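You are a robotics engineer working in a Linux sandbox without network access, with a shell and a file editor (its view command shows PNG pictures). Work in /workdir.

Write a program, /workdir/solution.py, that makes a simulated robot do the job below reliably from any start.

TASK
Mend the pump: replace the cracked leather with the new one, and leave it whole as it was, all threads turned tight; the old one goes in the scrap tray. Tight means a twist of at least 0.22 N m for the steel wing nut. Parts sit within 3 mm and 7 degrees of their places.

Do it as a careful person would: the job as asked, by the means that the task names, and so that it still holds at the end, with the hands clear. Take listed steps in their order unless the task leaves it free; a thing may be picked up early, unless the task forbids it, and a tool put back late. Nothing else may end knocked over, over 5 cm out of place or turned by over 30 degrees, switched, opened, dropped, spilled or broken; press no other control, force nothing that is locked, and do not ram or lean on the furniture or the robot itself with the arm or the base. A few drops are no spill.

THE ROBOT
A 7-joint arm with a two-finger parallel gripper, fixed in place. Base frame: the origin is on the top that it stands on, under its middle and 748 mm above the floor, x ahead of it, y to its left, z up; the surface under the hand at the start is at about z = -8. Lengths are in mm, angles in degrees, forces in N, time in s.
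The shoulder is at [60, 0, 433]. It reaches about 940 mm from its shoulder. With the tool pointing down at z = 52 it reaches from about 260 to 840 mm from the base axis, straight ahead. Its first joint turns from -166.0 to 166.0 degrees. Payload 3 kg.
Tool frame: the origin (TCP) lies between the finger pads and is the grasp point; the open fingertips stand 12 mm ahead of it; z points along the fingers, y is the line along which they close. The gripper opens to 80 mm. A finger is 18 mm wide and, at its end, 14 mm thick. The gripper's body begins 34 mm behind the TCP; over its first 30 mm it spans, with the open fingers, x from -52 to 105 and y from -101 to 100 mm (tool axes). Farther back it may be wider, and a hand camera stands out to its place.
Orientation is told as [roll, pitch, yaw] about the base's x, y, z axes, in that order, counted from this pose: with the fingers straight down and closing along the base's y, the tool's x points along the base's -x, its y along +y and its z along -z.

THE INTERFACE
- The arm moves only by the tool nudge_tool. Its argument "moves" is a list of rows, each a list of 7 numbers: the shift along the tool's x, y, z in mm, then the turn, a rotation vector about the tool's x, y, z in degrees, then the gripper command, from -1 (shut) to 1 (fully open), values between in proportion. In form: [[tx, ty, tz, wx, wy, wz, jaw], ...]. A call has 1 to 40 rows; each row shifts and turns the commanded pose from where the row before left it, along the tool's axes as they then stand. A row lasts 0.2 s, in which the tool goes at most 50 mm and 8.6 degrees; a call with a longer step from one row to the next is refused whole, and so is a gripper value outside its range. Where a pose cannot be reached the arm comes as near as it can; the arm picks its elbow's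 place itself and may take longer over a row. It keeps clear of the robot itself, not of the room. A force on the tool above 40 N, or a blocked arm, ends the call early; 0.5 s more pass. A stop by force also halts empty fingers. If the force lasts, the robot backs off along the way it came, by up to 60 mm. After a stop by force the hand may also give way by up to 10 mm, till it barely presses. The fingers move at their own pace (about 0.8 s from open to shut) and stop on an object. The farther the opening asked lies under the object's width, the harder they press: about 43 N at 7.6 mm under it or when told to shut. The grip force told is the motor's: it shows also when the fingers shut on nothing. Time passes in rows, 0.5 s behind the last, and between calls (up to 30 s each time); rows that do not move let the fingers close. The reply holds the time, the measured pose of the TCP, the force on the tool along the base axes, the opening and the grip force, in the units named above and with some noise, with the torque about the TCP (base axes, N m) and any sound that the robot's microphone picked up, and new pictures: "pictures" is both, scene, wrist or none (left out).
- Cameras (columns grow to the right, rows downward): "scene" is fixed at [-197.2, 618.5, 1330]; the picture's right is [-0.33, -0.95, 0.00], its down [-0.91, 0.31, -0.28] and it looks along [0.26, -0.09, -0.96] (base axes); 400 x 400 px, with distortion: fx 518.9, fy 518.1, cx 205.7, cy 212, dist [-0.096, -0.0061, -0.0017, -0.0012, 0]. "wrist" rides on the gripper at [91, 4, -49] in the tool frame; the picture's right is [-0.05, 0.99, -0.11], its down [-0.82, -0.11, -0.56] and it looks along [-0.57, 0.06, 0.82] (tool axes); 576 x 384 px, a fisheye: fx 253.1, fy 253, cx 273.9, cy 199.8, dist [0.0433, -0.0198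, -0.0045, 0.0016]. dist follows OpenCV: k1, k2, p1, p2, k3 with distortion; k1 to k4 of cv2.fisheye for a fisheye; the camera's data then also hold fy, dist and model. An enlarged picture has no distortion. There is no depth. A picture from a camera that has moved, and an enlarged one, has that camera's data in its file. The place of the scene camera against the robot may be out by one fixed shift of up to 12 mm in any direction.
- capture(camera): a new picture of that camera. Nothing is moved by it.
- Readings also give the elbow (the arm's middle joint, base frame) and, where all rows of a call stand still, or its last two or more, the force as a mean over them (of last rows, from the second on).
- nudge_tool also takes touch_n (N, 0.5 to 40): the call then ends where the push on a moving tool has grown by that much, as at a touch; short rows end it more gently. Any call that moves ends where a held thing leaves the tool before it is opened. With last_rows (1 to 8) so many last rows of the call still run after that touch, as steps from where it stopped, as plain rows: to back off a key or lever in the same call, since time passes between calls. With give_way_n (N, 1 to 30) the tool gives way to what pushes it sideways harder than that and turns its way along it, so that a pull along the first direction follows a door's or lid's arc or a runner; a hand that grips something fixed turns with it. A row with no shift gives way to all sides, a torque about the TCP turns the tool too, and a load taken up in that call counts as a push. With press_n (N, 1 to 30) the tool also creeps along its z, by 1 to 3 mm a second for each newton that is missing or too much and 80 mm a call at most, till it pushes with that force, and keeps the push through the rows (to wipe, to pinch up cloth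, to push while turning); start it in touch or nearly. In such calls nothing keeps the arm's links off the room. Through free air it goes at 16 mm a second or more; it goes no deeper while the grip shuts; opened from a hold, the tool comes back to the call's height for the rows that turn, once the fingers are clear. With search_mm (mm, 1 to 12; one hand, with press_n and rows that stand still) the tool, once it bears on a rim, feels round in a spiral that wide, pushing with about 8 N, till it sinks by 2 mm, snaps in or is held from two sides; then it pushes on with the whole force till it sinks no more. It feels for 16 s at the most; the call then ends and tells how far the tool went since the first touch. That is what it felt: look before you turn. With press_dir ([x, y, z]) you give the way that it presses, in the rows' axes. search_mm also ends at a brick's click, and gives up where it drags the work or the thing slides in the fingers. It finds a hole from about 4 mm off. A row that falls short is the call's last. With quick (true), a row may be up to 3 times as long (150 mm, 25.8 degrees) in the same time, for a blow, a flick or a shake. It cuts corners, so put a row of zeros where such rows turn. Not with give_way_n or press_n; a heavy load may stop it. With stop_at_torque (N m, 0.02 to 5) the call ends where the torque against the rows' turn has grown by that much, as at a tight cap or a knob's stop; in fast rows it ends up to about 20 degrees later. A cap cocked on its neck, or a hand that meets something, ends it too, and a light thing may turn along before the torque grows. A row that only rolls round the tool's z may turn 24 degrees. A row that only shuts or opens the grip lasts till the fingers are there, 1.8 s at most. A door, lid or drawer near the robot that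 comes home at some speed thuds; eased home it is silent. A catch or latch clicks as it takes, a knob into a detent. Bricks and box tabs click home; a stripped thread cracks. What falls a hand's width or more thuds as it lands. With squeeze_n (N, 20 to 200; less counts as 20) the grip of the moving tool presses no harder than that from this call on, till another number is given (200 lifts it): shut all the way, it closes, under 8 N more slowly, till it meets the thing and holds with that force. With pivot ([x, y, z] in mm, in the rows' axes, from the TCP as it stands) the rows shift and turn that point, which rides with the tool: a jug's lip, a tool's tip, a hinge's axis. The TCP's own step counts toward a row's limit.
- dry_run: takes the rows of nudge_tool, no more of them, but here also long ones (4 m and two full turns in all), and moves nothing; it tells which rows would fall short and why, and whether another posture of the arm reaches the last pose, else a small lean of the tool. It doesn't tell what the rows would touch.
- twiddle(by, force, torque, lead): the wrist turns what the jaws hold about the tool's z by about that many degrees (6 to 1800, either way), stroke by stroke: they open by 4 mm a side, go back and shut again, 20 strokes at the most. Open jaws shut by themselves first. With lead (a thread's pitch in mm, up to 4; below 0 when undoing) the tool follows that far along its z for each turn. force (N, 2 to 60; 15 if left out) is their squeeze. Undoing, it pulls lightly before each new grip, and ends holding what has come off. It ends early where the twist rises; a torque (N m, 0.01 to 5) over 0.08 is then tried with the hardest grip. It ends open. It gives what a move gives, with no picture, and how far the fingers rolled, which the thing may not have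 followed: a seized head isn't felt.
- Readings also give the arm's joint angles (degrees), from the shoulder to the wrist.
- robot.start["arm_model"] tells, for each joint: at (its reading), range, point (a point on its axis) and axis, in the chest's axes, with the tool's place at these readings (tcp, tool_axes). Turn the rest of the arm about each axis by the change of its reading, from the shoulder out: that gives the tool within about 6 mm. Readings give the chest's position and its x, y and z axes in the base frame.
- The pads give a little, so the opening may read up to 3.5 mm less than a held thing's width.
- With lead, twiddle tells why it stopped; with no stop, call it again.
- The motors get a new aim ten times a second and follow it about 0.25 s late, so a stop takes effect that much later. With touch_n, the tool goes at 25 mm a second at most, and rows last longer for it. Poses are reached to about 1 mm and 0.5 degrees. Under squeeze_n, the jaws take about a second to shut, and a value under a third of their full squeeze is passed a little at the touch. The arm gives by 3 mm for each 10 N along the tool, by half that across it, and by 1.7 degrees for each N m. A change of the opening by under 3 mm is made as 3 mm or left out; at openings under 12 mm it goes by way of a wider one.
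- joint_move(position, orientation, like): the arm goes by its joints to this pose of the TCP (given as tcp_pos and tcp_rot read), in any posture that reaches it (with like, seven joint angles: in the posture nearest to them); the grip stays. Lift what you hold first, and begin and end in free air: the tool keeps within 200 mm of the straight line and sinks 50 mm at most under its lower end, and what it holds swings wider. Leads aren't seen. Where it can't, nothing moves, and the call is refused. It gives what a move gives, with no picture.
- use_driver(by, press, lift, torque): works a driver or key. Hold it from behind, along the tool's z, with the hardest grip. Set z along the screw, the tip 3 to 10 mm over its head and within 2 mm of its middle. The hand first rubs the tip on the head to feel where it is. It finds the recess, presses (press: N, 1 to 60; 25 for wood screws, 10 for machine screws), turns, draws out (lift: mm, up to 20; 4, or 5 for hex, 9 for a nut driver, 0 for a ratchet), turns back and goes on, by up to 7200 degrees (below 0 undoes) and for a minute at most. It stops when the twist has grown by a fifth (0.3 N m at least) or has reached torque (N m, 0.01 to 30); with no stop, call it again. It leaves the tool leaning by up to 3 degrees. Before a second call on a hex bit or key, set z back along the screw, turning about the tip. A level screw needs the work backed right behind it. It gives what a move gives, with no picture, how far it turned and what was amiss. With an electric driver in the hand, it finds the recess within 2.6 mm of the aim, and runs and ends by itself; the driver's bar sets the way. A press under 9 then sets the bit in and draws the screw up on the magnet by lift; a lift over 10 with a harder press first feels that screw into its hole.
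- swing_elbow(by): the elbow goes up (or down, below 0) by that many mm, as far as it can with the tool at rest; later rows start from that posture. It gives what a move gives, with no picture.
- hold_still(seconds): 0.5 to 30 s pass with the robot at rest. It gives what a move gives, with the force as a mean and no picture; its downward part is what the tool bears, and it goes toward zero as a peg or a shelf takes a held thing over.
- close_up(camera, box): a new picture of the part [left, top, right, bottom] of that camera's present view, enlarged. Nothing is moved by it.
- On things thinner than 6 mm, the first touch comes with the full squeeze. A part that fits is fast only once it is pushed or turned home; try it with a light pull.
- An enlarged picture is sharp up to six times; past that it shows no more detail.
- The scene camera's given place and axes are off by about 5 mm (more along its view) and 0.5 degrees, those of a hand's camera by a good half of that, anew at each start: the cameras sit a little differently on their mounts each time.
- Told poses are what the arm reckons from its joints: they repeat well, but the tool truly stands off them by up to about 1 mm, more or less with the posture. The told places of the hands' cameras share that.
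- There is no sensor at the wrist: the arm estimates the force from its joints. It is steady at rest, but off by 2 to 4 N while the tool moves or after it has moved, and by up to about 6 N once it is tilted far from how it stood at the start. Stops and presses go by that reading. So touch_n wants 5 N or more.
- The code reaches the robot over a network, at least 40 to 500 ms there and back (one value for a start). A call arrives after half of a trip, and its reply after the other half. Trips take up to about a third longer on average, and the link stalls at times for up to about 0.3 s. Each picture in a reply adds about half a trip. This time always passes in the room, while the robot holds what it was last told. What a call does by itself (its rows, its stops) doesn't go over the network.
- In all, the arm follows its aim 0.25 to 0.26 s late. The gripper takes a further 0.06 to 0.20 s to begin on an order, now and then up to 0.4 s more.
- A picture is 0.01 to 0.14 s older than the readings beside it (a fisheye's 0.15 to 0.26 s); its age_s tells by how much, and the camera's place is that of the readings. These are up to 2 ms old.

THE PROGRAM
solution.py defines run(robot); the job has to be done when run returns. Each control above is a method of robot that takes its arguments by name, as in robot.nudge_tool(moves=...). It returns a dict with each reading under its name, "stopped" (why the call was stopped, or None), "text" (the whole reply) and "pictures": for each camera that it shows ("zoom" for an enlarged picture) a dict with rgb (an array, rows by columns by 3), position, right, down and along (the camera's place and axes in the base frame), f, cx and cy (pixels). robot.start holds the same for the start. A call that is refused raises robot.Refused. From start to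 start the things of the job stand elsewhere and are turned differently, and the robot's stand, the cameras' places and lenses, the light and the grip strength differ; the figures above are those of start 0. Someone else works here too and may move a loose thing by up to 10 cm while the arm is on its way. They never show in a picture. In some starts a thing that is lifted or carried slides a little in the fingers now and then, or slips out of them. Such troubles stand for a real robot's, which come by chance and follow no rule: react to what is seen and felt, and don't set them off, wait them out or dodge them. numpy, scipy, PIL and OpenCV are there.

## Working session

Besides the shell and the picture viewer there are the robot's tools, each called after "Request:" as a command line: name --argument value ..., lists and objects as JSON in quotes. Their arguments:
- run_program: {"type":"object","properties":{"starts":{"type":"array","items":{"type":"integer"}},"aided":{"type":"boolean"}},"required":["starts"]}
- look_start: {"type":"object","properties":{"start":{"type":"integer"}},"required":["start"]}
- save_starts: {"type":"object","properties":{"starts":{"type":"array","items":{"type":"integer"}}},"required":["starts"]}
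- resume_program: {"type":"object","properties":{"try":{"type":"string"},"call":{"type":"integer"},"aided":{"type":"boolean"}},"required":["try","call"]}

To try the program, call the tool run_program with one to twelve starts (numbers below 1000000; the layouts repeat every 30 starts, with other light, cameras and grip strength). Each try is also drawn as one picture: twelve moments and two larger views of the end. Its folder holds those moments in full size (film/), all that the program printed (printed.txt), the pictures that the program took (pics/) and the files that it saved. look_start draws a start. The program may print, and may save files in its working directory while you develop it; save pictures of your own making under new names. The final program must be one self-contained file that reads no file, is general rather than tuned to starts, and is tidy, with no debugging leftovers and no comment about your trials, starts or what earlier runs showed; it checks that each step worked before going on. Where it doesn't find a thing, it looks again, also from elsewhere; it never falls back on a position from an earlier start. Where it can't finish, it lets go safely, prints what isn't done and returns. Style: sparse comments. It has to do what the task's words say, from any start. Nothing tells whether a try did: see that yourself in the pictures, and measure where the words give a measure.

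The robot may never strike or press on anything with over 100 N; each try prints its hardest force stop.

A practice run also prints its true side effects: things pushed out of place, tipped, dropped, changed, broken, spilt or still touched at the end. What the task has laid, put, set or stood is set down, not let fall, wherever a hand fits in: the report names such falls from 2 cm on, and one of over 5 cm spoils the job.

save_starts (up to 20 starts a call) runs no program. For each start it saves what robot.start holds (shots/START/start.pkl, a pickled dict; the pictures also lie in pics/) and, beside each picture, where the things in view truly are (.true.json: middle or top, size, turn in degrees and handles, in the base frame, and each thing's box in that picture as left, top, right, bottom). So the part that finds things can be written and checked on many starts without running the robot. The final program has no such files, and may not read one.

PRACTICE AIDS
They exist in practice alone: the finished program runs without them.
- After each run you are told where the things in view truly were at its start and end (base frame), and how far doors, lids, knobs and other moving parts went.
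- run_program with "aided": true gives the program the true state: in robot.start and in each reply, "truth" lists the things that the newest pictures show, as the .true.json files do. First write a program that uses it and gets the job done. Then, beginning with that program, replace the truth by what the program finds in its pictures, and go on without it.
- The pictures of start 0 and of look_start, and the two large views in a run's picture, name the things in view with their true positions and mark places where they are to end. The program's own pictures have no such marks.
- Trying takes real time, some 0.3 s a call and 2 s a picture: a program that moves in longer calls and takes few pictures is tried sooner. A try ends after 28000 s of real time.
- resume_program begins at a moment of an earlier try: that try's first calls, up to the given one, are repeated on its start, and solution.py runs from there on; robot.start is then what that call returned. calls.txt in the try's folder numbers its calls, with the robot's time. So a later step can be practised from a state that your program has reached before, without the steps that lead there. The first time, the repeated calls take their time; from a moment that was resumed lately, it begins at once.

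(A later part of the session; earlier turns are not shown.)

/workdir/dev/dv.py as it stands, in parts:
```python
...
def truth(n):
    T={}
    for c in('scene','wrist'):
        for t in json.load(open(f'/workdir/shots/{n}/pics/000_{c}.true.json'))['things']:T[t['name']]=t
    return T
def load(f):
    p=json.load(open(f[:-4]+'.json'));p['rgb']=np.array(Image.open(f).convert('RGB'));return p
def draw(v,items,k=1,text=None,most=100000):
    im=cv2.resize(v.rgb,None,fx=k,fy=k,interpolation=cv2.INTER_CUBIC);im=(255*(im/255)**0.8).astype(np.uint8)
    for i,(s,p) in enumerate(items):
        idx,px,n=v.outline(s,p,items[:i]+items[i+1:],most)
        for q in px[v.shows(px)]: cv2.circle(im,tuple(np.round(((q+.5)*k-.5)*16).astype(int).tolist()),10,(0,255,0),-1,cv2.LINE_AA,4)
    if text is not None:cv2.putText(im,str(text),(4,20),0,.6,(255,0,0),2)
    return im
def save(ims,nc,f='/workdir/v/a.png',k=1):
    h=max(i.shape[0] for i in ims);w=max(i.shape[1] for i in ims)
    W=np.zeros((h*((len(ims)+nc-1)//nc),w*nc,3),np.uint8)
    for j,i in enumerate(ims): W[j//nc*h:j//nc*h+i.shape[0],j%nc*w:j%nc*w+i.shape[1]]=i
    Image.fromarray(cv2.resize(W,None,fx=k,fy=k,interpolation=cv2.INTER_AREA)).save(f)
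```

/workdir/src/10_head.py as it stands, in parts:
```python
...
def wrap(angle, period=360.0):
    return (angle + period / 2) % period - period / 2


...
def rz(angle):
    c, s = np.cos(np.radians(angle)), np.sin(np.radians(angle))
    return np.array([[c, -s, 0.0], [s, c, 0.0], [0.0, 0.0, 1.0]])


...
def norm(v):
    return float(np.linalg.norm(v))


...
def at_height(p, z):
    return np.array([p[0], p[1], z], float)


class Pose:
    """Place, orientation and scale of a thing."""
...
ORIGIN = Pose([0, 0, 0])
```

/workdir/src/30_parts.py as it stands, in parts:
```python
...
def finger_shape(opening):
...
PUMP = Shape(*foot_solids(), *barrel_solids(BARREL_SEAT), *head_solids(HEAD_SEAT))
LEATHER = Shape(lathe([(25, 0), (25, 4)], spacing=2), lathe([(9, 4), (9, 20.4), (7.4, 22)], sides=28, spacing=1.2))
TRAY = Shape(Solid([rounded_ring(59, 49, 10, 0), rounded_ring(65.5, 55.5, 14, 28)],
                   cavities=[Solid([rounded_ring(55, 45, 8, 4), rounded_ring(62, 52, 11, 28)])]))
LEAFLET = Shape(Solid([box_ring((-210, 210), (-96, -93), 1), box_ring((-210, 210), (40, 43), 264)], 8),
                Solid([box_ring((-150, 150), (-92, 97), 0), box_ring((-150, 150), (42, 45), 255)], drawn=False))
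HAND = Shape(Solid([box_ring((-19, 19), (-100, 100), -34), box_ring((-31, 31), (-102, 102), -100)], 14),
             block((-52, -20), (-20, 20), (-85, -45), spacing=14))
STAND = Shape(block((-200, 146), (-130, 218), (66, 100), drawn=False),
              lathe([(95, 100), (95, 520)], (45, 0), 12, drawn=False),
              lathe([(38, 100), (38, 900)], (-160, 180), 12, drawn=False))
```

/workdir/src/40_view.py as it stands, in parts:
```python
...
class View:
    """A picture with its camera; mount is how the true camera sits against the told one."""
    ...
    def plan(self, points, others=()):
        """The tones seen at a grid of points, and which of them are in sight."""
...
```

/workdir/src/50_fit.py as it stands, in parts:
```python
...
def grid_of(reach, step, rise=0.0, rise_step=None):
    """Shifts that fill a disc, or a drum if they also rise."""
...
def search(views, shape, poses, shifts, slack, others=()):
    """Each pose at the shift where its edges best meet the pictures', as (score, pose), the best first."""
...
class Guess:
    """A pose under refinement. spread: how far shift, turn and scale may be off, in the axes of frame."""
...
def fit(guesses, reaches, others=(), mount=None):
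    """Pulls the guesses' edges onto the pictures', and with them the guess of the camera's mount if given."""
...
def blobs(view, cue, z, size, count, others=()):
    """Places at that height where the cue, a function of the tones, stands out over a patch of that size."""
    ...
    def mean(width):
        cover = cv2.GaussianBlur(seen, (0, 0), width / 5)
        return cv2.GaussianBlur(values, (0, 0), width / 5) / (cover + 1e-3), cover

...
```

Request:
run_program --starts '[9]' --aided true

```text
start 9: the program ran to its end; ended at 32 s after 16 calls; force stops 0; side effects: none; picture: runs/019_start9/film.png
truly, at the start (base frame, mm): hand pump foot middle [73.0, -569.0, 70.0], turned 126.0 degrees; new leather middle [-58.0, -284.0, 12.0], turned 128.0 degrees; brass pump barrel middle [85.0, -560.0, 81.0], turned 126.0 degrees; blue pump head middle [101.0, -548.0, 151.0], turned 126.0 degrees; steel wing nut middle [121.0, -610.0, 147.0], turned 126.0 degrees; steel wing nut middle [48.0, -509.0, 147.0], turned 126.0 degrees; scrap top [264.0, -738.0, -5.0], turned 152.0 degrees
truly, at the end (base frame, mm): hand pump foot middle [73.0, -569.0, 70.0], turned 126.0 degrees; new leather middle [-58.0, -284.0, 12.0], turned 128.0 degrees; brass pump barrel middle [85.0, -560.0, 81.0], turned 126.0 degrees; blue pump head middle [101.0, -548.0, 151.0], turned 126.0 degrees; steel wing nut middle [121.0, -610.0, 147.0], turned 126.0 degrees; steel wing nut middle [48.0, -509.0, 147.0], turned 126.0 degrees; scrap top [264.0, -738.0, -5.0], turned 152.0 degrees; hand pump leaflet middle [-162.0, -657.0, 123.0], turned 124.0 degrees; scrap tray middle [264.0, -738.0, 6.0], turned 152.0 degrees
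look t 13.1 p [150.7, -559.7, 297.8] r [0.0, -0.2, -176.3] F [-0.8, -0.5, 0.3] T [-0.11, -0.1, 0.14] o 39.9 g 0.0 q [-69, 13, -12, 123, 4, 44, 93] []
look t 17.8 p [98.6, -506.3, 297.7] r [-0.1, -0.1, -86.0] F [-1.3, -2.9, 0.4] T [0.43, -0.26, 0.16] o 39.9 g 0.0 q [-76, 4, -10, 135, 1, 41, 0] []
fingers 0.7254983195964322 [-0.19  3.68  3.17] [-0.06 -0.04 -0.06]
look t 23.7 p [44.5, -558.4, 297.2] r [0.0, 0.0, 4.2] F [-1.0, -0.7, 1.2] T [0.12, -0.26, 0.1] o 39.9 g 0.1 q [-90, 12, -2, 124, 1, 44, -96] []
look t 28.4 p [97.1, -612.4, 297.7] r [0.0, -0.1, 94.0] F [-1.1, 0.1, 0.4] T [-0.09, -0.25, 0.16] o 39.9 g 0.0 q [-97, 20, 11, 112, -5, 48, -177] []
coarse 0.5200518308278586 [-0.    0.55  0.53] 0.1689416780912012 -0.45386203065470454 1.4424371719360352
bundle 0.5181079472902606 [0.06 0.62 1.02] 0.14975616542402292 -0.6683665819009832 [-0.18  3.63  3.12] [-0.1  -0.06 -0.1 ] 1.572758674621582
parts [(0.39, [0.0, -0.0, -0.0], np.float64(1.0685)), (0.58, [0.08, 0.06, 110.05], np.float64(1.0684)), (0.6, [0.22, 0.1, 44.02], np.float64(1.0686))] [-0.16  3.6   3.17] [-0.11 -0.07 -0.09] [ 0.   -0.    0.   -0.    0.01  0.    0.  ]
```

Request:
run_program --starts '[0,1,2,3,4,5,6,7,8,10,11,12]' --aided true

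```text
start 0: the program ran to its end; ended at 31 s after 16 calls; force stops 0; side effects: none; picture: runs/020_start0/film.png
truly, at the start (base frame, mm): hand pump foot middle [203.0, 494.0, 60.0], turned -89.0 degrees; new leather middle [172.0, 183.0, 11.0], turned -84.0 degrees; brass pump barrel middle [190.0, 493.0, 70.0], turned -89.0 degrees; blue pump head middle [173.0, 493.0, 130.0], turned -89.0 degrees; steel wing nut middle [189.0, 547.0, 127.0], turned -89.0 degrees; steel wing nut middle [191.0, 440.0, 127.0], turned -89.0 degrees; scrap top [135.0, 694.0, -4.0], turned -51.0 degrees; hand pump leaflet middle [446.0, 431.0, 124.0], turned -93.0 degrees; spares board middle [172.0, 183.0, -4.0], turned -84.0 degrees
truly, at the end (base frame, mm): hand pump foot middle [203.0, 494.0, 60.0], turned -89.0 degrees; new leather middle [172.0, 183.0, 11.0], turned -84.0 degrees; brass pump barrel middle [190.0, 493.0, 70.0], turned -89.0 degrees; blue pump head middle [173.0, 493.0, 130.0], turned -89.0 degrees; steel wing nut middle [189.0, 547.0, 127.0], turned -89.0 degrees; steel wing nut middle [191.0, 440.0, 127.0], turned -89.0 degrees; scrap top [135.0, 694.0, -4.0], turned -51.0 degrees; scrap tray middle [135.0, 694.0, 6.0], turned -51.0 degrees; hand pump leaflet middle [446.0, 431.0, 124.0], turned -93.0 degrees
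look t 12.3 p [140.7, 500.4, 292.5] r [0.1, 0.0, -14.4] F [-0.4, -0.7, 0.1] T [0.15, 0.01, -0.01] o 40.0 g 0.0 q [73, 5, 8, 135, -1, 40, 96] []
look t 16.9 p [178.9, 445.7, 292.4] r [0.0, -0.3, 75.4] F [-0.6, 0.5, 0.4] T [-0.09, -0.1, 0.01] o 40.0 g 0.1 q [66, -2, 9, 144, 1, 38, -1] []
fingers 0.7373740655813701 [ 3.41 -1.59  0.5 ] [-0.07  0.   -0.08]
look t 22.3 p [233.2, 483.8, 291.9] r [-0.1, -0.1, 165.5] F [-0.3, -0.3, 1.0] T [0.01, -0.07, 0.01] o 40.0 g 0.1 q [67, 6, 3, 134, 0, 40, -95] []
look t 26.9 p [194.8, 539.1, 292.3] r [0.0, -0.1, -104.3] F [-0.9, -0.6, -0.4] T [0.01, -0.16, 0.02] o 40.0 g 0.1 q [65, 12, 11, 125, -4, 43, -177] []
coarse 0.4360773668337359 [ 0.62 -0.38 -2.92] 0.16656116271069266 1.146225864953152 1.6650917530059814
bundle 0.4844346130459711 [ 0.17  0.49 -0.49] 0.3003196570809621 -0.07210649430797389 [ 2.92 -1.84  0.46] [-0.21  0.26 -0.17] 1.8049287796020508
parts [(0.42, [0.0, -0.0, -0.0], np.float64(0.9274)), (0.54, [0.03, -0.03, 109.98], np.float64(0.927)), (0.43, [0.06, -0.05, 43.99], np.float64(0.9274))] [ 2.89 -1.86  0.49] [-0.21  0.27 -0.19] [ 0.01  0.01 -0.   -0.02  0.    0.01  0.  ]

start 1: the program ran to its end; ended at 24 s after 16 calls; force stops 0; side effects: none; picture: runs/020_start1/film.png
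truly, at the start (base frame, mm): hand pump foot middle [225.0, 459.0, 63.0], turned -126.0 degrees; new leather middle [-11.0, 255.0, 14.0], turned -134.0 degrees; brass pump barrel middle [214.0, 467.0, 73.0], turned -126.0 degrees; blue pump head middle [201.0, 477.0, 133.0], turned -126.0 degrees; steel wing nut middle [246.0, 510.0, 130.0], turned -126.0 degrees; steel wing nut middle [183.0, 423.0, 130.0], turned -126.0 degrees; scrap top [386.0, 601.0, -1.0], turned -121.0 degrees; hand pump leaflet middle [486.0, 312.0, 128.0], turned -158.0 degrees
truly, at the end (base frame, mm): hand pump foot middle [225.0, 459.0, 63.0], turned -126.0 degrees; new leather middle [-11.0, 255.0, 14.0], turned -134.0 degrees; brass pump barrel middle [214.0, 467.0, 73.0], turned -126.0 degrees; blue pump head middle [201.0, 477.0, 133.0], turned -126.0 degrees; steel wing nut middle [246.0, 510.0, 130.0], turned -126.0 degrees; steel wing nut middle [183.0, 423.0, 130.0], turned -126.0 degrees; scrap top [386.0, 601.0, -1.0], turned -121.0 degrees; scrap tray middle [386.0, 601.0, 9.0], turned -121.0 degrees; hand pump leaflet middle [486.0, 312.0, 128.0], turned -158.0 degrees
look t 9.7 p [172.4, 479.5, 289.9] r [-0.2, 0.1, -18.9] F [-0.4, -0.2, -1.5] T [-0.05, -0.12, 0.23] o 39.9 g 0.0 q [68, 3, 9, 138, -1, 39, 96] []
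look t 13.5 p [204.3, 416.3, 290.7] r [0.1, -0.3, 70.7] F [0.7, 0.0, -0.8] T [-0.01, 0.01, 0.12] o 39.9 g 0.0 q [64, -5, 7, 148, 1, 36, -1] []
fingers 0.7279701370429167 [1.74 1.23 1.03] [-0.02  0.07 -0.02]
look t 17.9 p [267.3, 448.3, 290.0] r [0.0, 0.1, 160.9] F [0.4, -0.5, 0.1] T [-0.07, 0.05, 0.08] o 39.9 g 0.0 q [60, 3, 5, 138, -1, 39, -95] []
look t 21.7 p [235.4, 511.1, 290.1] r [0.1, 0.0, -108.9] F [0.2, -1.2, -3.0] T [-0.06, -0.01, 0.04] o 39.9 g 0.0 q [56, 10, 15, 128, -4, 42, -177] []
coarse 0.45962034088133114 [-0.22 -0.85  1.06] -0.24193292168057212 -0.7637862370054904 1.51102876663208
bundle 0.4904217979530242 [-0.7  -0.68  1.07] -0.13013627207952538 -0.6995570139509368 [1.4  1.37 0.89] [ 0.08  0.24 -0.1 ] 1.6601812839508057
parts [(0.4, [0.0, 0.0, 0.0], np.float64(0.9236)), (0.55, [-0.15, 0.08, 109.99], np.float64(0.9242)), (0.46, [-0.11, 0.18, 44.0], np.float64(0.9239))] [1.38 1.37 0.94] [ 0.08  0.25 -0.11] [0.   0.01 0.   0.   0.   0.   0.  ]

start 2: the program ran to its end; ended at 28 s after 16 calls; force stops 0; side effects: none; picture: runs/020_start2/film.png
truly, at the start (base frame, mm): hand pump foot middle [294.0, 424.0, 70.0], turned -80.0 degrees; new leather middle [222.0, 132.0, 19.0], turned -92.0 degrees; brass pump barrel middle [280.0, 421.0, 80.0], turned -80.0 degrees; blue pump head middle [263.0, 418.0, 142.0], turned -80.0 degrees; steel wing nut middle [271.0, 476.0, 139.0], turned -80.0 degrees; steel wing nut middle [290.0, 366.0, 139.0], turned -80.0 degrees; scrap top [233.0, 621.0, 3.0], turned -84.0 degrees
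truly, at the end (base frame, mm): hand pump foot middle [294.0, 424.0, 70.0], turned -80.0 degrees; new leather middle [222.0, 132.0, 19.0], turned -92.0 degrees; brass pump barrel middle [280.0, 421.0, 80.0], turned -80.0 degrees; blue pump head middle [263.0, 418.0, 142.0], turned -80.0 degrees; steel wing nut middle [271.0, 476.0, 139.0], turned -80.0 degrees; steel wing nut middle [290.0, 366.0, 139.0], turned -80.0 degrees; scrap top [233.0, 621.0, 3.0], turned -84.0 degrees; hand pump leaflet middle [517.0, 384.0, 132.0], turned -90.0 degrees; scrap tray middle [233.0, 621.0, 13.0], turned -84.0 degrees
look t 11.5 p [224.9, 438.7, 293.9] r [0.1, 0.0, -27.5] F [0.0, 0.4, 0.1] T [0.03, 0.16, -0.03] o 39.9 g 0.1 q [40, -1, 29, 142, 1, 38, 96] []
look t 15.6 p [255.8, 367.2, 293.7] r [0.2, -0.1, 62.6] F [-0.2, -1.3, -1.1] T [-0.01, 0.21, 0.06] o 39.9 g 0.1 q [43, -10, 20, 152, 6, 37, -5] []
fingers 0.6444602476809655 [ 1.56  1.08 -2.13] [-0.02  0.04  0.01]
look t 20.4 p [327.5, 399.1, 293.6] r [-0.1, 0.1, 153.0] F [-0.8, -1.9, 0.2] T [0.23, 0.0, -0.02] o 39.9 g 0.0 q [43, 1, 13, 140, 0, 39, -96] []
look t 24.6 p [295.9, 470.9, 293.6] r [0.1, -0.1, -117.4] F [-0.8, -0.6, -0.1] T [0.09, 0.0, 0.0] o 39.9 g 0.1 q [42, 8, 21, 131, -5, 42, -176] []
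coarse 0.3936026838810013 [ 0.31 -0.26 -0.88] 180.11323729886868 0.15432794171715614 1.550438642501831
bundle 0.4175543257993592 [0.29 0.05 0.11] 180.0048783523253 -0.4016966037660552 [ 1.38  0.9  -2.17] [-0.14  0.15  0.  ] 1.6863396167755127
parts [(0.32, [0.0, 0.0, 0.0], np.float64(0.9592)), (0.47, [-0.12, -0.05, 109.92], np.float64(0.9584)), (0.47, [-0.51, -0.07, 43.97], np.float64(0.959))] [ 1.4   0.9  -2.11] [-0.14  0.15  0.02] [ 0.    0.   -0.   -0.01 -0.    0.    0.  ]

start 3: the program ran to its end; ended at 24 s after 16 calls; force stops 0; side effects: none; picture: runs/020_start3/film.png
truly, at the start (base frame, mm): hand pump foot middle [172.0, 490.0, 63.0], turned -141.0 degrees; new leather middle [-74.0, 302.0, 12.0], turned -136.0 degrees; brass pump barrel middle [163.0, 501.0, 73.0], turned -141.0 degrees; blue pump head middle [152.0, 515.0, 136.0], turned -142.0 degrees; steel wing nut middle [207.0, 536.0, 132.0], turned -141.0 degrees; steel wing nut middle [119.0, 466.0, 132.0], turned -141.0 degrees; scrap top [298.0, 621.0, -4.0], turned -141.0 degrees; hand pump leaflet middle [382.0, 319.0, 124.0], turned -121.0 degrees; scrap tray middle [298.0, 621.0, 5.0], turned -141.0 degrees
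truly, at the end (base frame, mm): hand pump foot middle [172.0, 490.0, 63.0], turned -141.0 degrees; new leather middle [-74.0, 302.0, 12.0], turned -136.0 degrees; brass pump barrel middle [163.0, 501.0, 73.0], turned -141.0 degrees; blue pump head middle [152.0, 515.0, 136.0], turned -142.0 degrees; steel wing nut middle [207.0, 536.0, 132.0], turned -141.0 degrees; steel wing nut middle [119.0, 466.0, 132.0], turned -141.0 degrees; scrap top [298.0, 621.0, -4.0], turned -141.0 degrees; scrap tray middle [298.0, 621.0, 5.0], turned -141.0 degrees; hand pump leaflet middle [382.0, 319.0, 124.0], turned -121.0 degrees
look t 10.8 p [112.2, 516.1, 290.8] r [-0.1, 0.0, -11.3] F [0.9, -1.0, 0.5] T [0.21, 0.14, 0.09] o 40.0 g 0.1 q [77, 7, 7, 133, -1, 40, 96] []
look t 14.3 p [151.5, 456.0, 290.8] r [0.1, 0.1, 78.5] F [-1.2, 1.5, 1.2] T [0.04, -0.17, 0.05] o 40.0 g 0.1 q [70, -1, 9, 143, 0, 38, 0] []
fingers 0.6460533399283641 [ 1.03 -0.55 -2.43] [ 0.1  -0.13 -0.22]
look t 18.3 p [212.4, 495.4, 290.9] r [-0.1, 0.1, 168.7] F [-1.9, 0.0, 1.3] T [0.08, -0.34, 0.08] o 40.0 g 0.0 q [71, 7, 2, 133, 0, 40, -95] []
look t 21.7 p [172.1, 556.5, 291.0] r [0.2, -0.1, -101.4] F [0.8, -0.5, 0.7] T [0.06, 0.15, -0.01] o 40.0 g 0.0 q [64, 14, 15, 123, -6, 44, -176] []
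coarse 0.37686042923163654 [1.34 0.8  3.66] -0.6986367216728411 -2.170066374447458 1.646775245666504
bundle 0.4197320629604488 [1.24 0.3  1.37] -0.6718266924014813 -0.7289618598745449 [ 1.2  -0.12 -2.73] [ 0.39 -0.3  -0.31] 1.7981486320495605
parts [(0.35, [0.0, 0.0, 0.0], np.float64(0.9628)), (0.48, [0.2, 0.19, 109.83], np.float64(0.9624)), (0.46, [0.32, -0.09, 43.93], np.float64(0.9628))] [ 1.24 -0.09 -2.69] [ 0.4  -0.31 -0.29] [-0.   -0.   -0.    0.   -0.01  0.   -0.  ]

start 4: the program ran to its end; ended at 25 s after 16 calls; force stops 0; side effects: none; picture: runs/020_start4/film.png
truly, at the start (base frame, mm): hand pump foot middle [389.0, -276.0, 70.0], turned 129.0 degrees; new leather middle [228.0, -21.0, 15.0], turned 130.0 degrees; brass pump barrel middle [400.0, -267.0, 81.0], turned 129.0 degrees; blue pump head middle [414.0, -255.0, 147.0], turned 129.0 degrees; steel wing nut middle [437.0, -312.0, 143.0], turned 129.0 degrees; steel wing nut middle [362.0, -221.0, 143.0], turned 129.0 degrees; scrap top [548.0, -423.0, 0.0], turned 122.0 degrees; hand pump leaflet middle [210.0, -446.0, 128.0], turned 121.0 degrees
truly, at the end (base frame, mm): hand pump foot middle [389.0, -276.0, 70.0], turned 129.0 degrees; new leather middle [228.0, -21.0, 15.0], turned 130.0 degrees; brass pump barrel middle [400.0, -267.0, 81.0], turned 129.0 degrees; blue pump head middle [414.0, -255.0, 147.0], turned 129.0 degrees; steel wing nut middle [437.0, -312.0, 143.0], turned 129.0 degrees; steel wing nut middle [362.0, -221.0, 143.0], turned 129.0 degrees; scrap top [548.0, -423.0, 0.0], turned 122.0 degrees; scrap tray middle [548.0, -423.0, 11.0], turned 122.0 degrees; hand pump leaflet middle [210.0, -446.0, 128.0], turned 121.0 degrees
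look t 8.3 p [441.7, -237.3, 293.3] r [-0.1, 0.0, -128.8] F [-2.1, -2.1, 0.4] T [0.4, -0.33, 0.02] o 40.0 g 0.1 q [-46, -4, 14, 146, 2, 38, 96] []
look t 12.4 p [366.6, -239.9, 293.2] r [0.0, -0.2, -38.6] F [-1.2, -3.6, 0.4] T [0.48, 0.03, 0.05] o 40.0 g 0.0 q [-43, -14, 6, 157, 2, 36, -1] []
fingers 0.6887467765699149 [ 2.   -0.44  6.62] [ 0.03  0.04 -0.03]
look t 17.3 p [369.3, -314.5, 293.2] r [0.1, 0.0, 51.4] F [-2.9, 0.5, -0.1] T [0.06, -0.26, 0.15] o 40.0 g 0.0 q [-37, -5, -9, 148, -1, 38, -96] []
look t 21.5 p [443.7, -312.1, 293.6] r [0.0, 0.0, 141.4] F [-2.8, -5.1, 0.7] T [0.56, -0.35, 0.24] o 40.0 g 0.1 q [-31, 3, -8, 138, 1, 40, -181] []
coarse 0.46441798243819277 [0.03 0.21 4.36] 0.4240196921696793 -2.8575255924657768 1.4819660186767578
bundle 0.49093461224681273 [-0.06  0.37  1.35] 0.42797732252867604 -1.3132905929403194 [1.96 0.09 6.31] [ 0.39  0.04 -0.08] 1.6236951351165771
parts [(0.41, [0.0, -0.0, 0.0], np.float64(1.0092)), (0.55, [0.03, 0.05, 109.84], np.float64(1.0097)), (0.6, [-0.02, -0.11, 43.93], np.float64(1.0094))] [1.97 0.07 6.33] [ 0.4   0.04 -0.07] [ 0.   -0.    0.    0.01  0.01  0.01  0.  ]

start 5: the program ran to its end; ended at 23 s after 16 calls; force stops 0; side effects: none; picture: runs/020_start5/film.png
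truly, at the start (base frame, mm): hand pump foot middle [379.0, 234.0, 76.0], turned -179.0 degrees; new leather middle [68.0, 276.0, 20.0], turned -178.0 degrees; brass pump barrel middle [378.0, 249.0, 86.0], turned -179.0 degrees; blue pump head middle [378.0, 267.0, 153.0], turned -179.0 degrees; steel wing nut middle [438.0, 250.0, 149.0], turned -179.0 degrees; steel wing nut middle [319.0, 247.0, 149.0], turned -179.0 degrees; scrap top [569.0, 257.0, 4.0], turned 174.0 degrees; hand pump leaflet middle [441.0, -31.0, 132.0], turned 170.0 degrees; scrap tray middle [569.0, 257.0, 15.0], turned 174.0 degrees
truly, at the end (base frame, mm): hand pump foot middle [379.0, 234.0, 76.0], turned -179.0 degrees; new leather middle [68.0, 276.0, 20.0], turned -178.0 degrees; brass pump barrel middle [378.0, 249.0, 86.0], turned -179.0 degrees; blue pump head middle [378.0, 267.0, 153.0], turned -179.0 degrees; steel wing nut middle [438.0, 250.0, 149.0], turned -179.0 degrees; steel wing nut middle [319.0, 247.0, 149.0], turned -179.0 degrees; scrap top [569.0, 257.0, 4.0], turned 174.0 degrees; scrap tray middle [569.0, 257.0, 15.0], turned 174.0 degrees; hand pump leaflet middle [441.0, -31.0, 132.0], turned 170.0 degrees
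look t 10.7 p [362.4, 277.6, 298.1] r [0.3, 0.0, -53.8] F [1.4, -1.3, -0.3] T [0.03, 0.05, 0.0] o 40.2 g 0.1 q [18, -12, 26, 153, 8, 38, 90] []
look t 14.1 p [360.3, 211.5, 298.5] r [0.2, 0.1, 36.0] F [1.0, -1.4, -0.5] T [0.13, 0.13, -0.12] o 40.2 g 0.0 q [28, -18, 8, 160, 4, 38, -4] []
fingers 0.7046782541818294 [1.46 0.09 3.58] [-0.07 -0.07 -0.11]
look t 17.8 p [425.2, 209.0, 298.1] r [0.2, 0.1, 125.9] F [0.8, -0.3, -0.2] T [-0.2, 0.15, 0.03] o 40.2 g 0.1 q [36, -9, -6, 151, -2, 38, -95] []
look t 21.3 p [427.6, 275.0, 298.2] r [0.0, 0.0, -143.8] F [1.5, -0.7, 0.5] T [0.03, -0.06, -0.01] o 40.2 g 0.0 q [44, -3, -7, 144, 0, 39, -179] []
coarse 0.48342954717570147 [ 0.02 -0.83  0.92] 0.0519288319360669 -0.5193033208760482 1.5714271068572998
bundle 0.4965439530183043 [-0.07 -0.58  0.66] 0.17768705061817514 -0.26364869133203683 [1.22 0.15 3.45] [-0.02  0.05 -0.19] 1.7122488021850586
parts [(0.4, [0.0, 0.0, 0.0], np.float64(1.0266)), (0.55, [0.11, -0.02, 109.9], np.float64(1.0261)), (0.6, [0.15, -0.02, 43.95], np.float64(1.0264))] [1.2  0.15 3.49] [-0.01  0.05 -0.2 ] [ 0.    0.01  0.   -0.01  0.01  0.    0.  ]

start 6: the program ran to its end; ended at 23 s after 16 calls; force stops 0; side effects: none; picture: runs/020_start6/film.png
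truly, at the start (base frame, mm): hand pump foot middle [553.0, 132.0, 64.0], turned -157.0 degrees; new leather middle [300.0, -29.0, 14.0], turned -134.0 degrees; brass pump barrel middle [548.0, 145.0, 74.0], turned -157.0 degrees; blue pump head middle [541.0, 160.0, 135.0], turned -157.0 degrees; steel wing nut middle [598.0, 166.0, 132.0], turned -157.0 degrees; steel wing nut middle [498.0, 123.0, 132.0], turned -157.0 degrees; scrap top [701.0, 349.0, -1.0], turned -148.0 degrees
truly, at the end (base frame, mm): hand pump foot middle [553.0, 132.0, 64.0], turned -157.0 degrees; new leather middle [300.0, -29.0, 14.0], turned -134.0 degrees; brass pump barrel middle [548.0, 145.0, 74.0], turned -157.0 degrees; blue pump head middle [541.0, 160.0, 135.0], turned -157.0 degrees; steel wing nut middle [598.0, 166.0, 132.0], turned -157.0 degrees; steel wing nut middle [498.0, 123.0, 132.0], turned -157.0 degrees; scrap top [701.0, 349.0, -1.0], turned -148.0 degrees; hand pump leaflet middle [739.0, 3.0, 128.0], turned -135.0 degrees; scrap tray middle [701.0, 349.0, 9.0], turned -148.0 degrees; spares board middle [300.0, -29.0, -1.0], turned -134.0 degrees
look t 8.7 p [531.3, 181.6, 293.6] r [0.0, -0.2, -74.3] F [0.3, -0.5, 0.6] T [0.1, 0.09, 0.02] o 40.0 g 0.0 q [34, 5, -13, 136, 1, 40, 94] []
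look t 12.3 p [493.5, 124.6, 294.1] r [0.0, -0.2, 15.4] F [-0.1, -1.2, -0.5] T [0.08, 0.04, -0.04] o 40.0 g 0.1 q [29, -4, -14, 146, -2, 38, 2] []
fingers 0.7162410366860897 [ 0.84  2.44 -1.8 ] [-0.03  0.04  0.02]
look t 16.5 p [550.5, 86.2, 293.8] r [-0.3, 0.0, 105.9] F [0.5, -1.0, -0.3] T [0.08, 0.06, 0.0] o 40.0 g 0.0 q [25, 3, -15, 137, 1, 39, -97] []
look t 20.2 p [588.5, 143.3, 293.6] r [0.0, -0.1, -164.6] F [1.7, -2.0, -0.1] T [0.15, 0.04, -0.04] o 40.0 g 0.0 q [26, 11, -11, 127, 3, 43, -182] []
coarse 0.5214792051565434 [ 0.33 -0.32 -0.78] -0.10366529517992262 0.47326392447064336 1.597550868988037
bundle 0.5113499182275716 [ 0.35 -0.27  0.65] -0.054123615866330965 -0.27313694480849904 [ 0.8   2.2  -1.74] [-0.19  0.08  0.05] 1.7333145141601562
parts [(0.43, [-0.0, -0.0, 0.0], np.float64(0.9372)), (0.57, [0.01, 0.01, 110.01], np.float64(0.9372)), (0.5, [0.01, 0.0, 44.0], np.float64(0.9375))] [ 0.84  2.17 -1.71] [-0.2   0.07  0.08] [ 0.01 -0.   -0.   -0.01  0.    0.01  0.  ]

start 7: the program ran to its end; ended at 26 s after 16 calls; force stops 0; side effects: none; picture: runs/020_start7/film.png
truly, at the start (base frame, mm): hand pump foot middle [493.0, 197.0, 72.0], turned 172.0 degrees; new leather middle [187.0, 251.0, 13.0], turned 178.0 degrees; brass pump barrel middle [495.0, 212.0, 83.0], turned 172.0 degrees; blue pump head middle [498.0, 232.0, 153.0], turned 172.0 degrees; steel wing nut middle [557.0, 204.0, 149.0], turned 172.0 degrees; steel wing nut middle [433.0, 221.0, 149.0], turned 172.0 degrees; scrap top [725.0, 203.0, -4.0], turned 156.0 degrees; hand pump leaflet middle [534.0, -54.0, 125.0], turned 165.0 degrees
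truly, at the end (base frame, mm): hand pump foot middle [493.0, 197.0, 72.0], turned 172.0 degrees; new leather middle [187.0, 251.0, 13.0], turned 178.0 degrees; brass pump barrel middle [495.0, 212.0, 83.0], turned 172.0 degrees; blue pump head middle [498.0, 232.0, 153.0], turned 172.0 degrees; steel wing nut middle [557.0, 204.0, 149.0], turned 172.0 degrees; steel wing nut middle [433.0, 221.0, 149.0], turned 172.0 degrees; scrap top [725.0, 203.0, -4.0], turned 156.0 degrees; scrap tray middle [725.0, 203.0, 5.0], turned 156.0 degrees; hand pump leaflet middle [534.0, -54.0, 125.0], turned 165.0 degrees
look t 11.9 p [468.6, 259.1, 298.8] r [0.1, -0.1, -64.1] F [-2.9, -0.5, 0.8] T [0.06, -0.44, 0.08] o 40.2 g 0.0 q [11, 1, 21, 140, -1, 40, 97] []
look t 15.7 p [443.6, 186.0, 298.9] r [0.0, -0.1, 25.8] F [0.4, -0.5, 1.0] T [-0.06, -0.05, -0.01] o 40.2 g 0.0 q [13, -8, 14, 150, 3, 38, -2] []
fingers 0.6806525364894443 [-0.94  1.16  1.55] [0.02 0.09 0.22]
look t 19.9 p [517.2, 160.3, 298.5] r [0.2, -0.2, 115.9] F [-2.1, -1.1, -0.9] T [0.05, -0.26, -0.04] o 40.2 g 0.1 q [13, 1, 6, 139, 0, 40, -97] []
look t 23.7 p [542.6, 234.2, 299.0] r [0.2, 0.0, -154.2] F [-2.5, -4.0, 0.3] T [0.29, -0.25, -0.1] o 40.2 g 0.1 q [12, 9, 14, 129, -3, 43, -178] []
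coarse 0.45236326183521075 [-0.23  0.71  1.98] 0.04629380196362831 -0.7270080611930894 1.493037223815918
bundle 0.46980609591500977 [-0.39  0.69  0.51] -0.05229770558679547 0.06042078869427314 [-0.76  1.43  1.36] [0.2 0.  0.3] 1.6421546936035156
parts [(0.38, [0.0, 0.0, 0.0], np.float64(1.0786)), (0.52, [-0.01, 0.06, 109.82], np.float64(1.078)), (0.49, [-0.06, -0.01, 43.92], np.float64(1.0782))] [-0.76  1.42  1.41] [0.21 0.   0.3 ] [-0.   -0.    0.    0.01  0.   -0.01 -0.  ]

start 8: the program ran to its end; ended at 24 s after 16 calls; force stops 0; side effects: none; picture: runs/020_start8/film.png
truly, at the start (base frame, mm): hand pump foot middle [386.0, -312.0, 73.0], turned 123.0 degrees; new leather middle [251.0, -19.0, 14.0], turned 130.0 degrees; brass pump barrel middle [399.0, -304.0, 85.0], turned 123.0 degrees; blue pump head middle [415.0, -293.0, 155.0], turned 123.0 degrees; steel wing nut middle [433.0, -357.0, 151.0], turned 123.0 degrees; steel wing nut middle [365.0, -251.0, 151.0], turned 123.0 degrees; scrap top [585.0, -452.0, -2.0], turned 111.0 degrees; hand pump leaflet middle [214.0, -438.0, 126.0], turned 132.0 degrees
truly, at the end (base frame, mm): hand pump foot middle [386.0, -312.0, 73.0], turned 123.0 degrees; new leather middle [251.0, -19.0, 14.0], turned 130.0 degrees; brass pump barrel middle [399.0, -304.0, 85.0], turned 123.0 degrees; blue pump head middle [415.0, -293.0, 155.0], turned 123.0 degrees; steel wing nut middle [433.0, -357.0, 151.0], turned 123.0 degrees; steel wing nut middle [365.0, -251.0, 151.0], turned 123.0 degrees; scrap top [585.0, -452.0, -2.0], turned 111.0 degrees; hand pump leaflet middle [214.0, -438.0, 126.0], turned 132.0 degrees; scrap tray middle [585.0, -452.0, 8.0], turned 111.0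 degrees
look t 10.2 p [422.6, -280.1, 294.7] r [-0.1, -0.2, -133.4] F [0.1, -0.7, -0.5] T [0.04, -0.2, -0.02] o 39.9 g 0.0 q [-53, -3, 15, 144, 1, 38, 95] []
look t 13.9 p [361.0, -290.6, 295.1] r [0.1, -0.3, -43.2] F [0.0, -0.2, 0.5] T [0.0, -0.31, 0.07] o 39.9 g 0.1 q [-54, -9, 10, 152, 3, 37, -3] []
fingers 0.6862478618389393 [0.42 2.92 1.75] [0.02 0.07 0.1 ]
look t 17.9 p [371.9, -352.0, 295.5] r [0.0, 0.1, 46.8] F [-0.6, 0.0, -0.3] T [0.02, -0.23, 0.01] o 39.9 g 0.1 q [-49, -1, 1, 142, 0, 39, -95] []
look t 21.6 p [432.9, -341.8, 294.9] r [0.1, 0.0, 136.9] F [-0.5, -0.8, -0.2] T [-0.16, -0.39, 0.24] o 39.9 g 0.0 q [-46, 4, 4, 135, -1, 40, -179] []
coarse 0.41947621066079716 [-0.01  0.27  0.93] -0.08675151786206925 -1.1564363810961709 1.8459272384643555
bundle 0.458970511073526 [0.4  0.24 1.14] -0.07329439177715358 -1.3699432481490987 [0.23 2.96 1.63] [0.04 0.2  0.12] 1.983372688293457
parts [(0.36, [0.0, -0.0, 0.0], np.float64(1.0752)), (0.52, [0.01, 0.01, 110.01], np.float64(1.0757)), (0.45, [0.0, 0.08, 44.02], np.float64(1.0758))] [0.22 2.94 1.65] [0.04 0.2  0.1 ] [ 0.  0. -0.  0. -0. -0.  0.]

start 10: the program ran to its end; ended at 23 s after 16 calls; force stops 0; side effects: none; picture: runs/020_start10/film.png
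truly, at the start (base frame, mm): hand pump foot middle [297.0, 414.0, 65.0], turned -133.0 degrees; new leather middle [29.0, 236.0, 14.0], turned -134.0 degrees; brass pump barrel middle [287.0, 423.0, 75.0], turned -133.0 degrees; blue pump head middle [274.0, 435.0, 136.0], turned -133.0 degrees; steel wing nut middle [324.0, 463.0, 133.0], turned -133.0 degrees; steel wing nut middle [249.0, 383.0, 133.0], turned -133.0 degrees; scrap top [416.0, 558.0, -1.0], turned -128.0 degrees; hand pump leaflet middle [404.0, 202.0, 128.0], turned -137.0 degrees
truly, at the end (base frame, mm): hand pump foot middle [297.0, 414.0, 65.0], turned -133.0 degrees; new leather middle [29.0, 236.0, 14.0], turned -134.0 degrees; brass pump barrel middle [287.0, 423.0, 75.0], turned -133.0 degrees; blue pump head middle [274.0, 435.0, 136.0], turned -133.0 degrees; steel wing nut middle [324.0, 463.0, 133.0], turned -133.0 degrees; steel wing nut middle [249.0, 383.0, 133.0], turned -133.0 degrees; scrap top [416.0, 558.0, -1.0], turned -128.0 degrees; scrap tray middle [416.0, 558.0, 10.0], turned -128.0 degrees; hand pump leaflet middle [404.0, 202.0, 128.0], turned -137.0 degrees
look t 9.9 p [244.5, 449.9, 287.7] r [0.2, 0.0, -27.4] F [1.4, -0.1, 0.0] T [-0.09, 0.28, 0.12] o 40.1 g 0.0 q [61, 2, 7, 140, 0, 38, 96] []
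look t 13.5 p [270.6, 394.3, 288.4] r [0.2, -0.1, 62.4] F [0.0, 0.0, -1.4] T [-0.24, 0.0, -0.04] o 40.1 g 0.1 q [57, -4, 5, 147, 1, 37, -1] []
fingers 0.7533629242198954 [ 1.81  0.28 -0.95] [-0.04  0.01  0.11]
look t 17.6 p [327.4, 420.0, 287.7] r [0.2, 0.1, 152.6] F [2.0, -0.6, -0.5] T [-0.15, 0.21, 0.19] o 40.1 g 0.1 q [52, 4, 5, 137, -1, 39, -95] []
look t 21.1 p [301.5, 476.2, 287.8] r [0.1, 0.0, -117.2] F [0.6, 0.5, -0.3] T [-0.18, 0.15, 0.02] o 40.1 g 0.0 q [56, 9, 8, 130, -2, 41, -178] []
coarse 0.5043863139343977 [-0.56  0.96  1.79] 0.3064976554941836 -1.1912331980817044 1.4603683948516846
bundle 0.516414170340153 [-0.55  0.52  0.99] 0.2380590839653678 -0.7184253022757048 [ 2.13  0.45 -1.09] [ 0.06 -0.14  0.18] 1.6031925678253174
parts [(0.43, [-0.0, -0.0, -0.0], np.float64(0.9463)), (0.58, [0.06, 0.01, 109.77], np.float64(0.9459)), (0.55, [0.08, -0.18, 43.9], np.float64(0.946))] [ 2.11  0.47 -1.06] [ 0.07 -0.14  0.17] [-0.   -0.   -0.    0.02  0.01 -0.01  0.  ]

start 11: the program ran to its end; ended at 28 s after 16 calls; force stops 0; side effects: none; picture: runs/020_start11/film.png
truly, at the start (base frame, mm): hand pump foot middle [464.0, 25.0, 72.0], turned 172.0 degrees; new leather middle [175.0, 107.0, 14.0], turned 178.0 degrees; brass pump barrel middle [466.0, 40.0, 83.0], turned 172.0 degrees; blue pump head middle [469.0, 59.0, 152.0], turned 172.0 degrees; steel wing nut middle [527.0, 31.0, 148.0], turned 172.0 degrees; steel wing nut middle [405.0, 48.0, 148.0], turned 172.0 degrees; scrap top [713.0, 70.0, -2.0], turned -174.0 degrees
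truly, at the end (base frame, mm): hand pump foot middle [464.0, 25.0, 72.0], turned 172.0 degrees; new leather middle [175.0, 107.0, 14.0], turned 178.0 degrees; brass pump barrel middle [466.0, 40.0, 83.0], turned 172.0 degrees; blue pump head middle [469.0, 59.0, 152.0], turned 172.0 degrees; steel wing nut middle [527.0, 31.0, 148.0], turned 172.0 degrees; steel wing nut middle [405.0, 48.0, 148.0], turned 172.0 degrees; scrap top [713.0, 70.0, -2.0], turned -174.0 degrees; hand pump leaflet middle [433.0, -187.0, 126.0], turned 175.0 degrees; scrap tray middle [713.0, 70.0, 7.0], turned -174.0 degrees
look t 10.5 p [458.1, 88.8, 296.3] r [0.0, -0.2, -84.2] F [0.3, -1.0, 0.7] T [-0.1, -0.02, 0.06] o 39.9 g 0.1 q [26, -11, -14, 154, -5, 37, 100] []
look t 14.8 p [417.0, 33.7, 296.5] r [0.0, -0.2, 5.9] F [0.6, -0.1, 0.4] T [-0.16, 0.01, -0.06] o 39.9 g 0.0 q [32, -22, -30, 162, -18, 39, 12] []
fingers 0.6906168033342572 [0.74 0.48 0.18] [-0.01  0.07  0.16]
look t 20.0 p [472.8, -7.1, 296.5] r [0.0, -0.2, 95.7] F [0.0, -0.4, 1.1] T [-0.23, -0.15, 0.08] o 39.9 g 0.0 q [52, -17, -56, 152, -22, 40, -81] []
look t 24.4 p [512.7, 48.5, 296.8] r [-0.2, -0.1, -174.5] F [0.1, -0.6, 0.2] T [-0.11, -0.16, 0.06] o 39.9 g 0.0 q [84, -16, -79, 144, -23, 42, -163] []
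coarse 0.47220911932945975 [ 0.77 -0.11  0.02] 0.17500751807585857 -0.03892089616311978 1.6645400524139404
bundle 0.49979983995878685 [0.84 0.11 0.64] 0.08788785644296127 -0.4397963562894631 [0.78 0.39 0.1 ] [-0.07  0.07  0.23] 1.8092293739318848
parts [(0.41, [-0.0, 0.0, -0.0], np.float64(1.0585)), (0.57, [-0.01, 0.14, 110.04], np.float64(1.0584)), (0.46, [-0.07, 0.24, 44.02], np.float64(1.0587))] [0.79 0.34 0.15] [-0.09  0.07  0.23] [ 0.01 -0.   -0.    0.   -0.   -0.    0.  ]

start 12: the program ran to its end; ended at 35 s after 16 calls; force stops 0; side effects: none; picture: runs/020_start12/film.png
truly, at the start (base frame, mm): hand pump foot middle [201.0, 406.0, 69.0], turned -144.0 degrees; new leather middle [-75.0, 274.0, 17.0], turned -139.0 degrees; brass pump barrel middle [194.0, 417.0, 79.0], turned -144.0 degrees; blue pump head middle [183.0, 432.0, 143.0], turned -144.0 degrees; steel wing nut middle [240.0, 450.0, 139.0], turned -144.0 degrees; steel wing nut middle [147.0, 384.0, 139.0], turned -144.0 degrees; scrap top [329.0, 583.0, 1.0], turned -175.0 degrees; hand pump leaflet middle [386.0, 254.0, 130.0], turned -150.0 degrees; scrap tray middle [329.0, 583.0, 10.0], turned -175.0 degrees
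truly, at the end (base frame, mm): hand pump foot middle [201.0, 406.0, 69.0], turned -144.0 degrees; new leather middle [-75.0, 274.0, 17.0], turned -139.0 degrees; brass pump barrel middle [194.0, 417.0, 79.0], turned -144.0 degrees; blue pump head middle [183.0, 432.0, 143.0], turned -144.0 degrees; steel wing nut middle [240.0, 450.0, 139.0], turned -144.0 degrees; steel wing nut middle [147.0, 384.0, 139.0], turned -144.0 degrees; scrap top [329.0, 583.0, 1.0], turned -175.0 degrees; scrap tray middle [329.0, 583.0, 10.0], turned -175.0 degrees; hand pump leaflet middle [386.0, 254.0, 130.0], turned -150.0 degrees
look t 12.9 p [156.8, 437.1, 289.7] r [0.0, -0.1, -18.3] F [0.4, 0.8, 0.5] T [-0.05, 0.08, -0.03] o 40.0 g 0.1 q [68, -4, 9, 146, 1, 37, 95] []
look t 18.3 p [186.1, 377.2, 289.5] r [0.2, 0.1, 71.4] F [0.3, 0.4, 1.4] T [0.08, -0.03, 0.14] o 40.0 g 0.1 q [76, -12, -4, 156, -1, 36, 1] []
fingers 0.6953957707201391 [ 3.84 -0.77 -2.07] [ 0.03 -0.05 -0.22]
look t 24.6 p [245.2, 407.2, 289.5] r [-0.1, 0.0, 161.2] F [0.2, 0.4, 0.8] T [0.01, 0.11, 0.07] o 40.0 g 0.0 q [78, -4, -12, 147, -1, 37, -95] []
look t 29.9 p [215.9, 466.6, 289.7] r [0.0, 0.1, -108.4] F [0.0, 0.2, 1.0] T [0.19, -0.12, 0.2] o 40.0 g 0.0 q [78, 3, -7, 138, 1, 39, -180] []
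coarse 0.4710195691911715 [-0.24  1.    3.37] -0.38945912486232714 -1.846811267770704 1.7328472137451172
bundle 0.47717163294493276 [-0.46  0.86  1.38] -0.19194367155185432 -0.758539236372826 [ 3.66 -0.32 -2.37] [ 0.31  0.02 -0.31] 1.8681533336639404
parts [(0.38, [-0.0, 0.0, 0.0], np.float64(0.9734)), (0.55, [-0.0, -0.02, 109.89], np.float64(0.9738)), (0.64, [0.08, 0.02, 43.95], np.float64(0.9738))] [ 3.66 -0.32 -2.32] [ 0.32  0.02 -0.31] [-0.    0.    0.   -0.01  0.01  0.01 -0.  ]
```

```bash
cd /workdir
cat >> dev/dv.py <<'E'
def survey(f):
    d=pickle.load(open(f,'rb'));V=[]
    for pic,p,R in d['w']:
        v=View(pic,Pose(*d['m']));v.tool=Pose(p,R);v.blockers=[(HAND,v.tool),(finger_shape(d['o']),v.tool)];V.append(v)
    return V,Pose(*d['pump']),View(d['scene'])
E
cat > dev/t2.py <<'E'
from dv import *
ims=[];ST=[(STAND,ORIGIN)]
for f in sorted(glob.glob('/workdir/runs/0[12]*/survey.pkl')):
    n=int(f.split('start')[1].split('/')[0]);T=truth(n);V,p,sv=survey(f);W=V[:4];t=time.time()
    oth=ST+[(PUMP,p)]
    L=[search(W,LEAFLET,[Pose(p([x,y,0]),rz(p.yaw+a)) for a in range(-44,45,4)],grid_of(84,7),6,oth)[0] for x in(-180,-60,60,180) for y in(200,310)]
    sc,l=max(L,key=lambda h:h[0]);g=Guess(LEAFLET,l,W,[10,10,2,.5,.5,3,.02]);fit([g],[10,8,5,3],oth);l=g.pose;tl=T.get('hand pump leaflet')
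    print(n,round(float(sc),2),round(g.support,2),tl and ((l.p-tl['centre'])[:2].round(),round(wrap(l.yaw-tl['yaw']))),round(time.time()-t,1),end=' | ')
    oth+=[(LEAFLET,l)];v=W[1]
    tones,seen=v.plan(p(grid_of(300,10)),oth);table=np.median(tones[seen],0)
    odd=lambda t:np.linalg.norm((t-table)-0.6*(t-table).mean(-1,keepdims=True),axis=-1).clip(0,.6)*(t[...,1]-t[...,0]<0.05)
    B=blobs(v,odd,p.p[2]+15,130,4,oth);tt=T.get('scrap')
    res=sorted([search(W,TRAY,[Pose(at_height(b,p.p[2]),rz(a),s) for a in range(0,180,8) for s in(.96,1.04)],grid_of(42,3),3.5,oth)[0] for b in B],key=lambda r:-r[0]);tr=res[0][1]
    print([int(norm((b-tt['top'])[:2])) for b in B],[round(float(r[0]),2) for r in res],(tr.p-tt['top'])[:2].round(),end=' | ')
    v=W[3];B=blobs(v,greenness,p.p[2]+9,150,3,oth);print([int(norm((b-T['new leather']['centre'])[:2])) for b in B],end=' ')
    res=[search(W[3:],LEATHER,[Pose(b,None,p.s)],grid_of(80,2),2,oth)[0] for b in B];print([(round(float(s),2),int(norm((q.p-T['new leather']['centre'])[:2]))) for s,q in res])
    if n in(1,5,10):ims+=[draw(w,[(PUMP,p),(LEAFLET,l),(TRAY,tr),(HAND,w.tool),(LEATHER,res[0][1])],1,n,150) for w in W[1:]]
save(ims,3)
E
cd dev && OMP_NUM_THREADS=1 python3 t2.py
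```

```text
9 0.22 0.59 None 6.6 | [422, 31, 406, 689] [0.27, 0.07, 0.06, 0.06] [1. 1.] | [748, 551, 876] [(0.09, 671), (0.08, 564), (0.08, 890)]
0 0.27 0.72 (array([ 3., -2.]), 0) 7.0 | [5, 413, 460, 576] [0.23, 0.05, 0.05, 0.05] [-2. -2.] | [548, 29, 576] [(0.07, 486), (0.32, 3), (0.04, 559)]
1 0.25 0.81 (array([ 2., -2.]), 0) 6.5 | [411, 596, 499, 86] [0.1, 0.06, 0.06, 0.06] [ -71. -105.] | [34, 439, 447] [(0.25, 2), (0.07, 499), (0.07, 433)]
10 0.21 0.55 (array([ 1., -2.]), 1) 6.5 | [44, 421, 296, 543] [0.22, 0.09, 0.05, 0.04] [0. 1.] | [569, 485, 35] [(0.08, 530), (0.08, 474), (0.26, 2)]
11 0.22 0.71 None 6.5 | [413, 507, 363, 49] [0.15, 0.12, 0.06, 0.05] [-7.  1.] | [576, 697, 506] [(0.07, 564), (0.05, 653), (0.09, 562)]
12 0.23 0.58 (array([ 2., -2.]), 0) 6.1 | [397, 571, 629, 21] [0.19, 0.05, 0.05, 0.05] [ 0. -1.] | [30, 386, 818] [(0.31, 2), (0.1, 416), (0.06, 766)]
2 0.12 0.33 None 6.6 | [421, 4, 296, 521] [0.28, 0.08, 0.06, 0.03] [-1. -2.] | [714, 39, 457] [(0.06, 666), (0.19, 2), (0.04, 382)]
3 0.19 0.34 (array([ 2., -2.]), 0) 6.5 | [578, 415, 764, 285] [0.07, 0.06, 0.05, 0.05] [-187. -163.] | [29, 385, 548] [(0.26, 4), (0.09, 442), (0.07, 496)]
4 0.21 0.72 (array([-0., -3.]), 0) 6.8 | [42, 435, 515, 326] [0.23, 0.09, 0.06, 0.04] [-1.  0.] | [599, 710, 39] [(0.08, 549), (0.05, 664), (0.31, 3)]
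5 0.28 0.76 (array([-1., -2.]), 0) 6.4 | [425, 549, 26, 616] [0.22, 0.06, 0.05, 0.04] [ 5. -1.] | [17, 515, 542] [(0.3, 1), (0.08, 543), (0.07, 508)]
6 0.26 0.49 None 6.7 | [413, 43, 72, 729] [0.21, 0.15, 0.1, 0.06] [-3.  3.] | [724, 527, 851] [(0.08, 728), (0.07, 468), (0.07, 888)]
7 0.24 0.77 (array([ 1., -3.]), 0) 6.2 | [10, 571, 345, 687] [0.2, 0.09, 0.05, 0.05] [-2.  2.] | [615, 259, 38] [(0.08, 571), (0.05, 295), (0.26, 1)]
8 0.24 0.69 (array([-1.,  0.]), 0) 6.4 | [403, 33, 535, 348] [0.22, 0.07, 0.07, 0.05] [-1.  0.] | [555, 673, 501] [(0.1, 498), (0.07, 636), (0.08, 518)]
```

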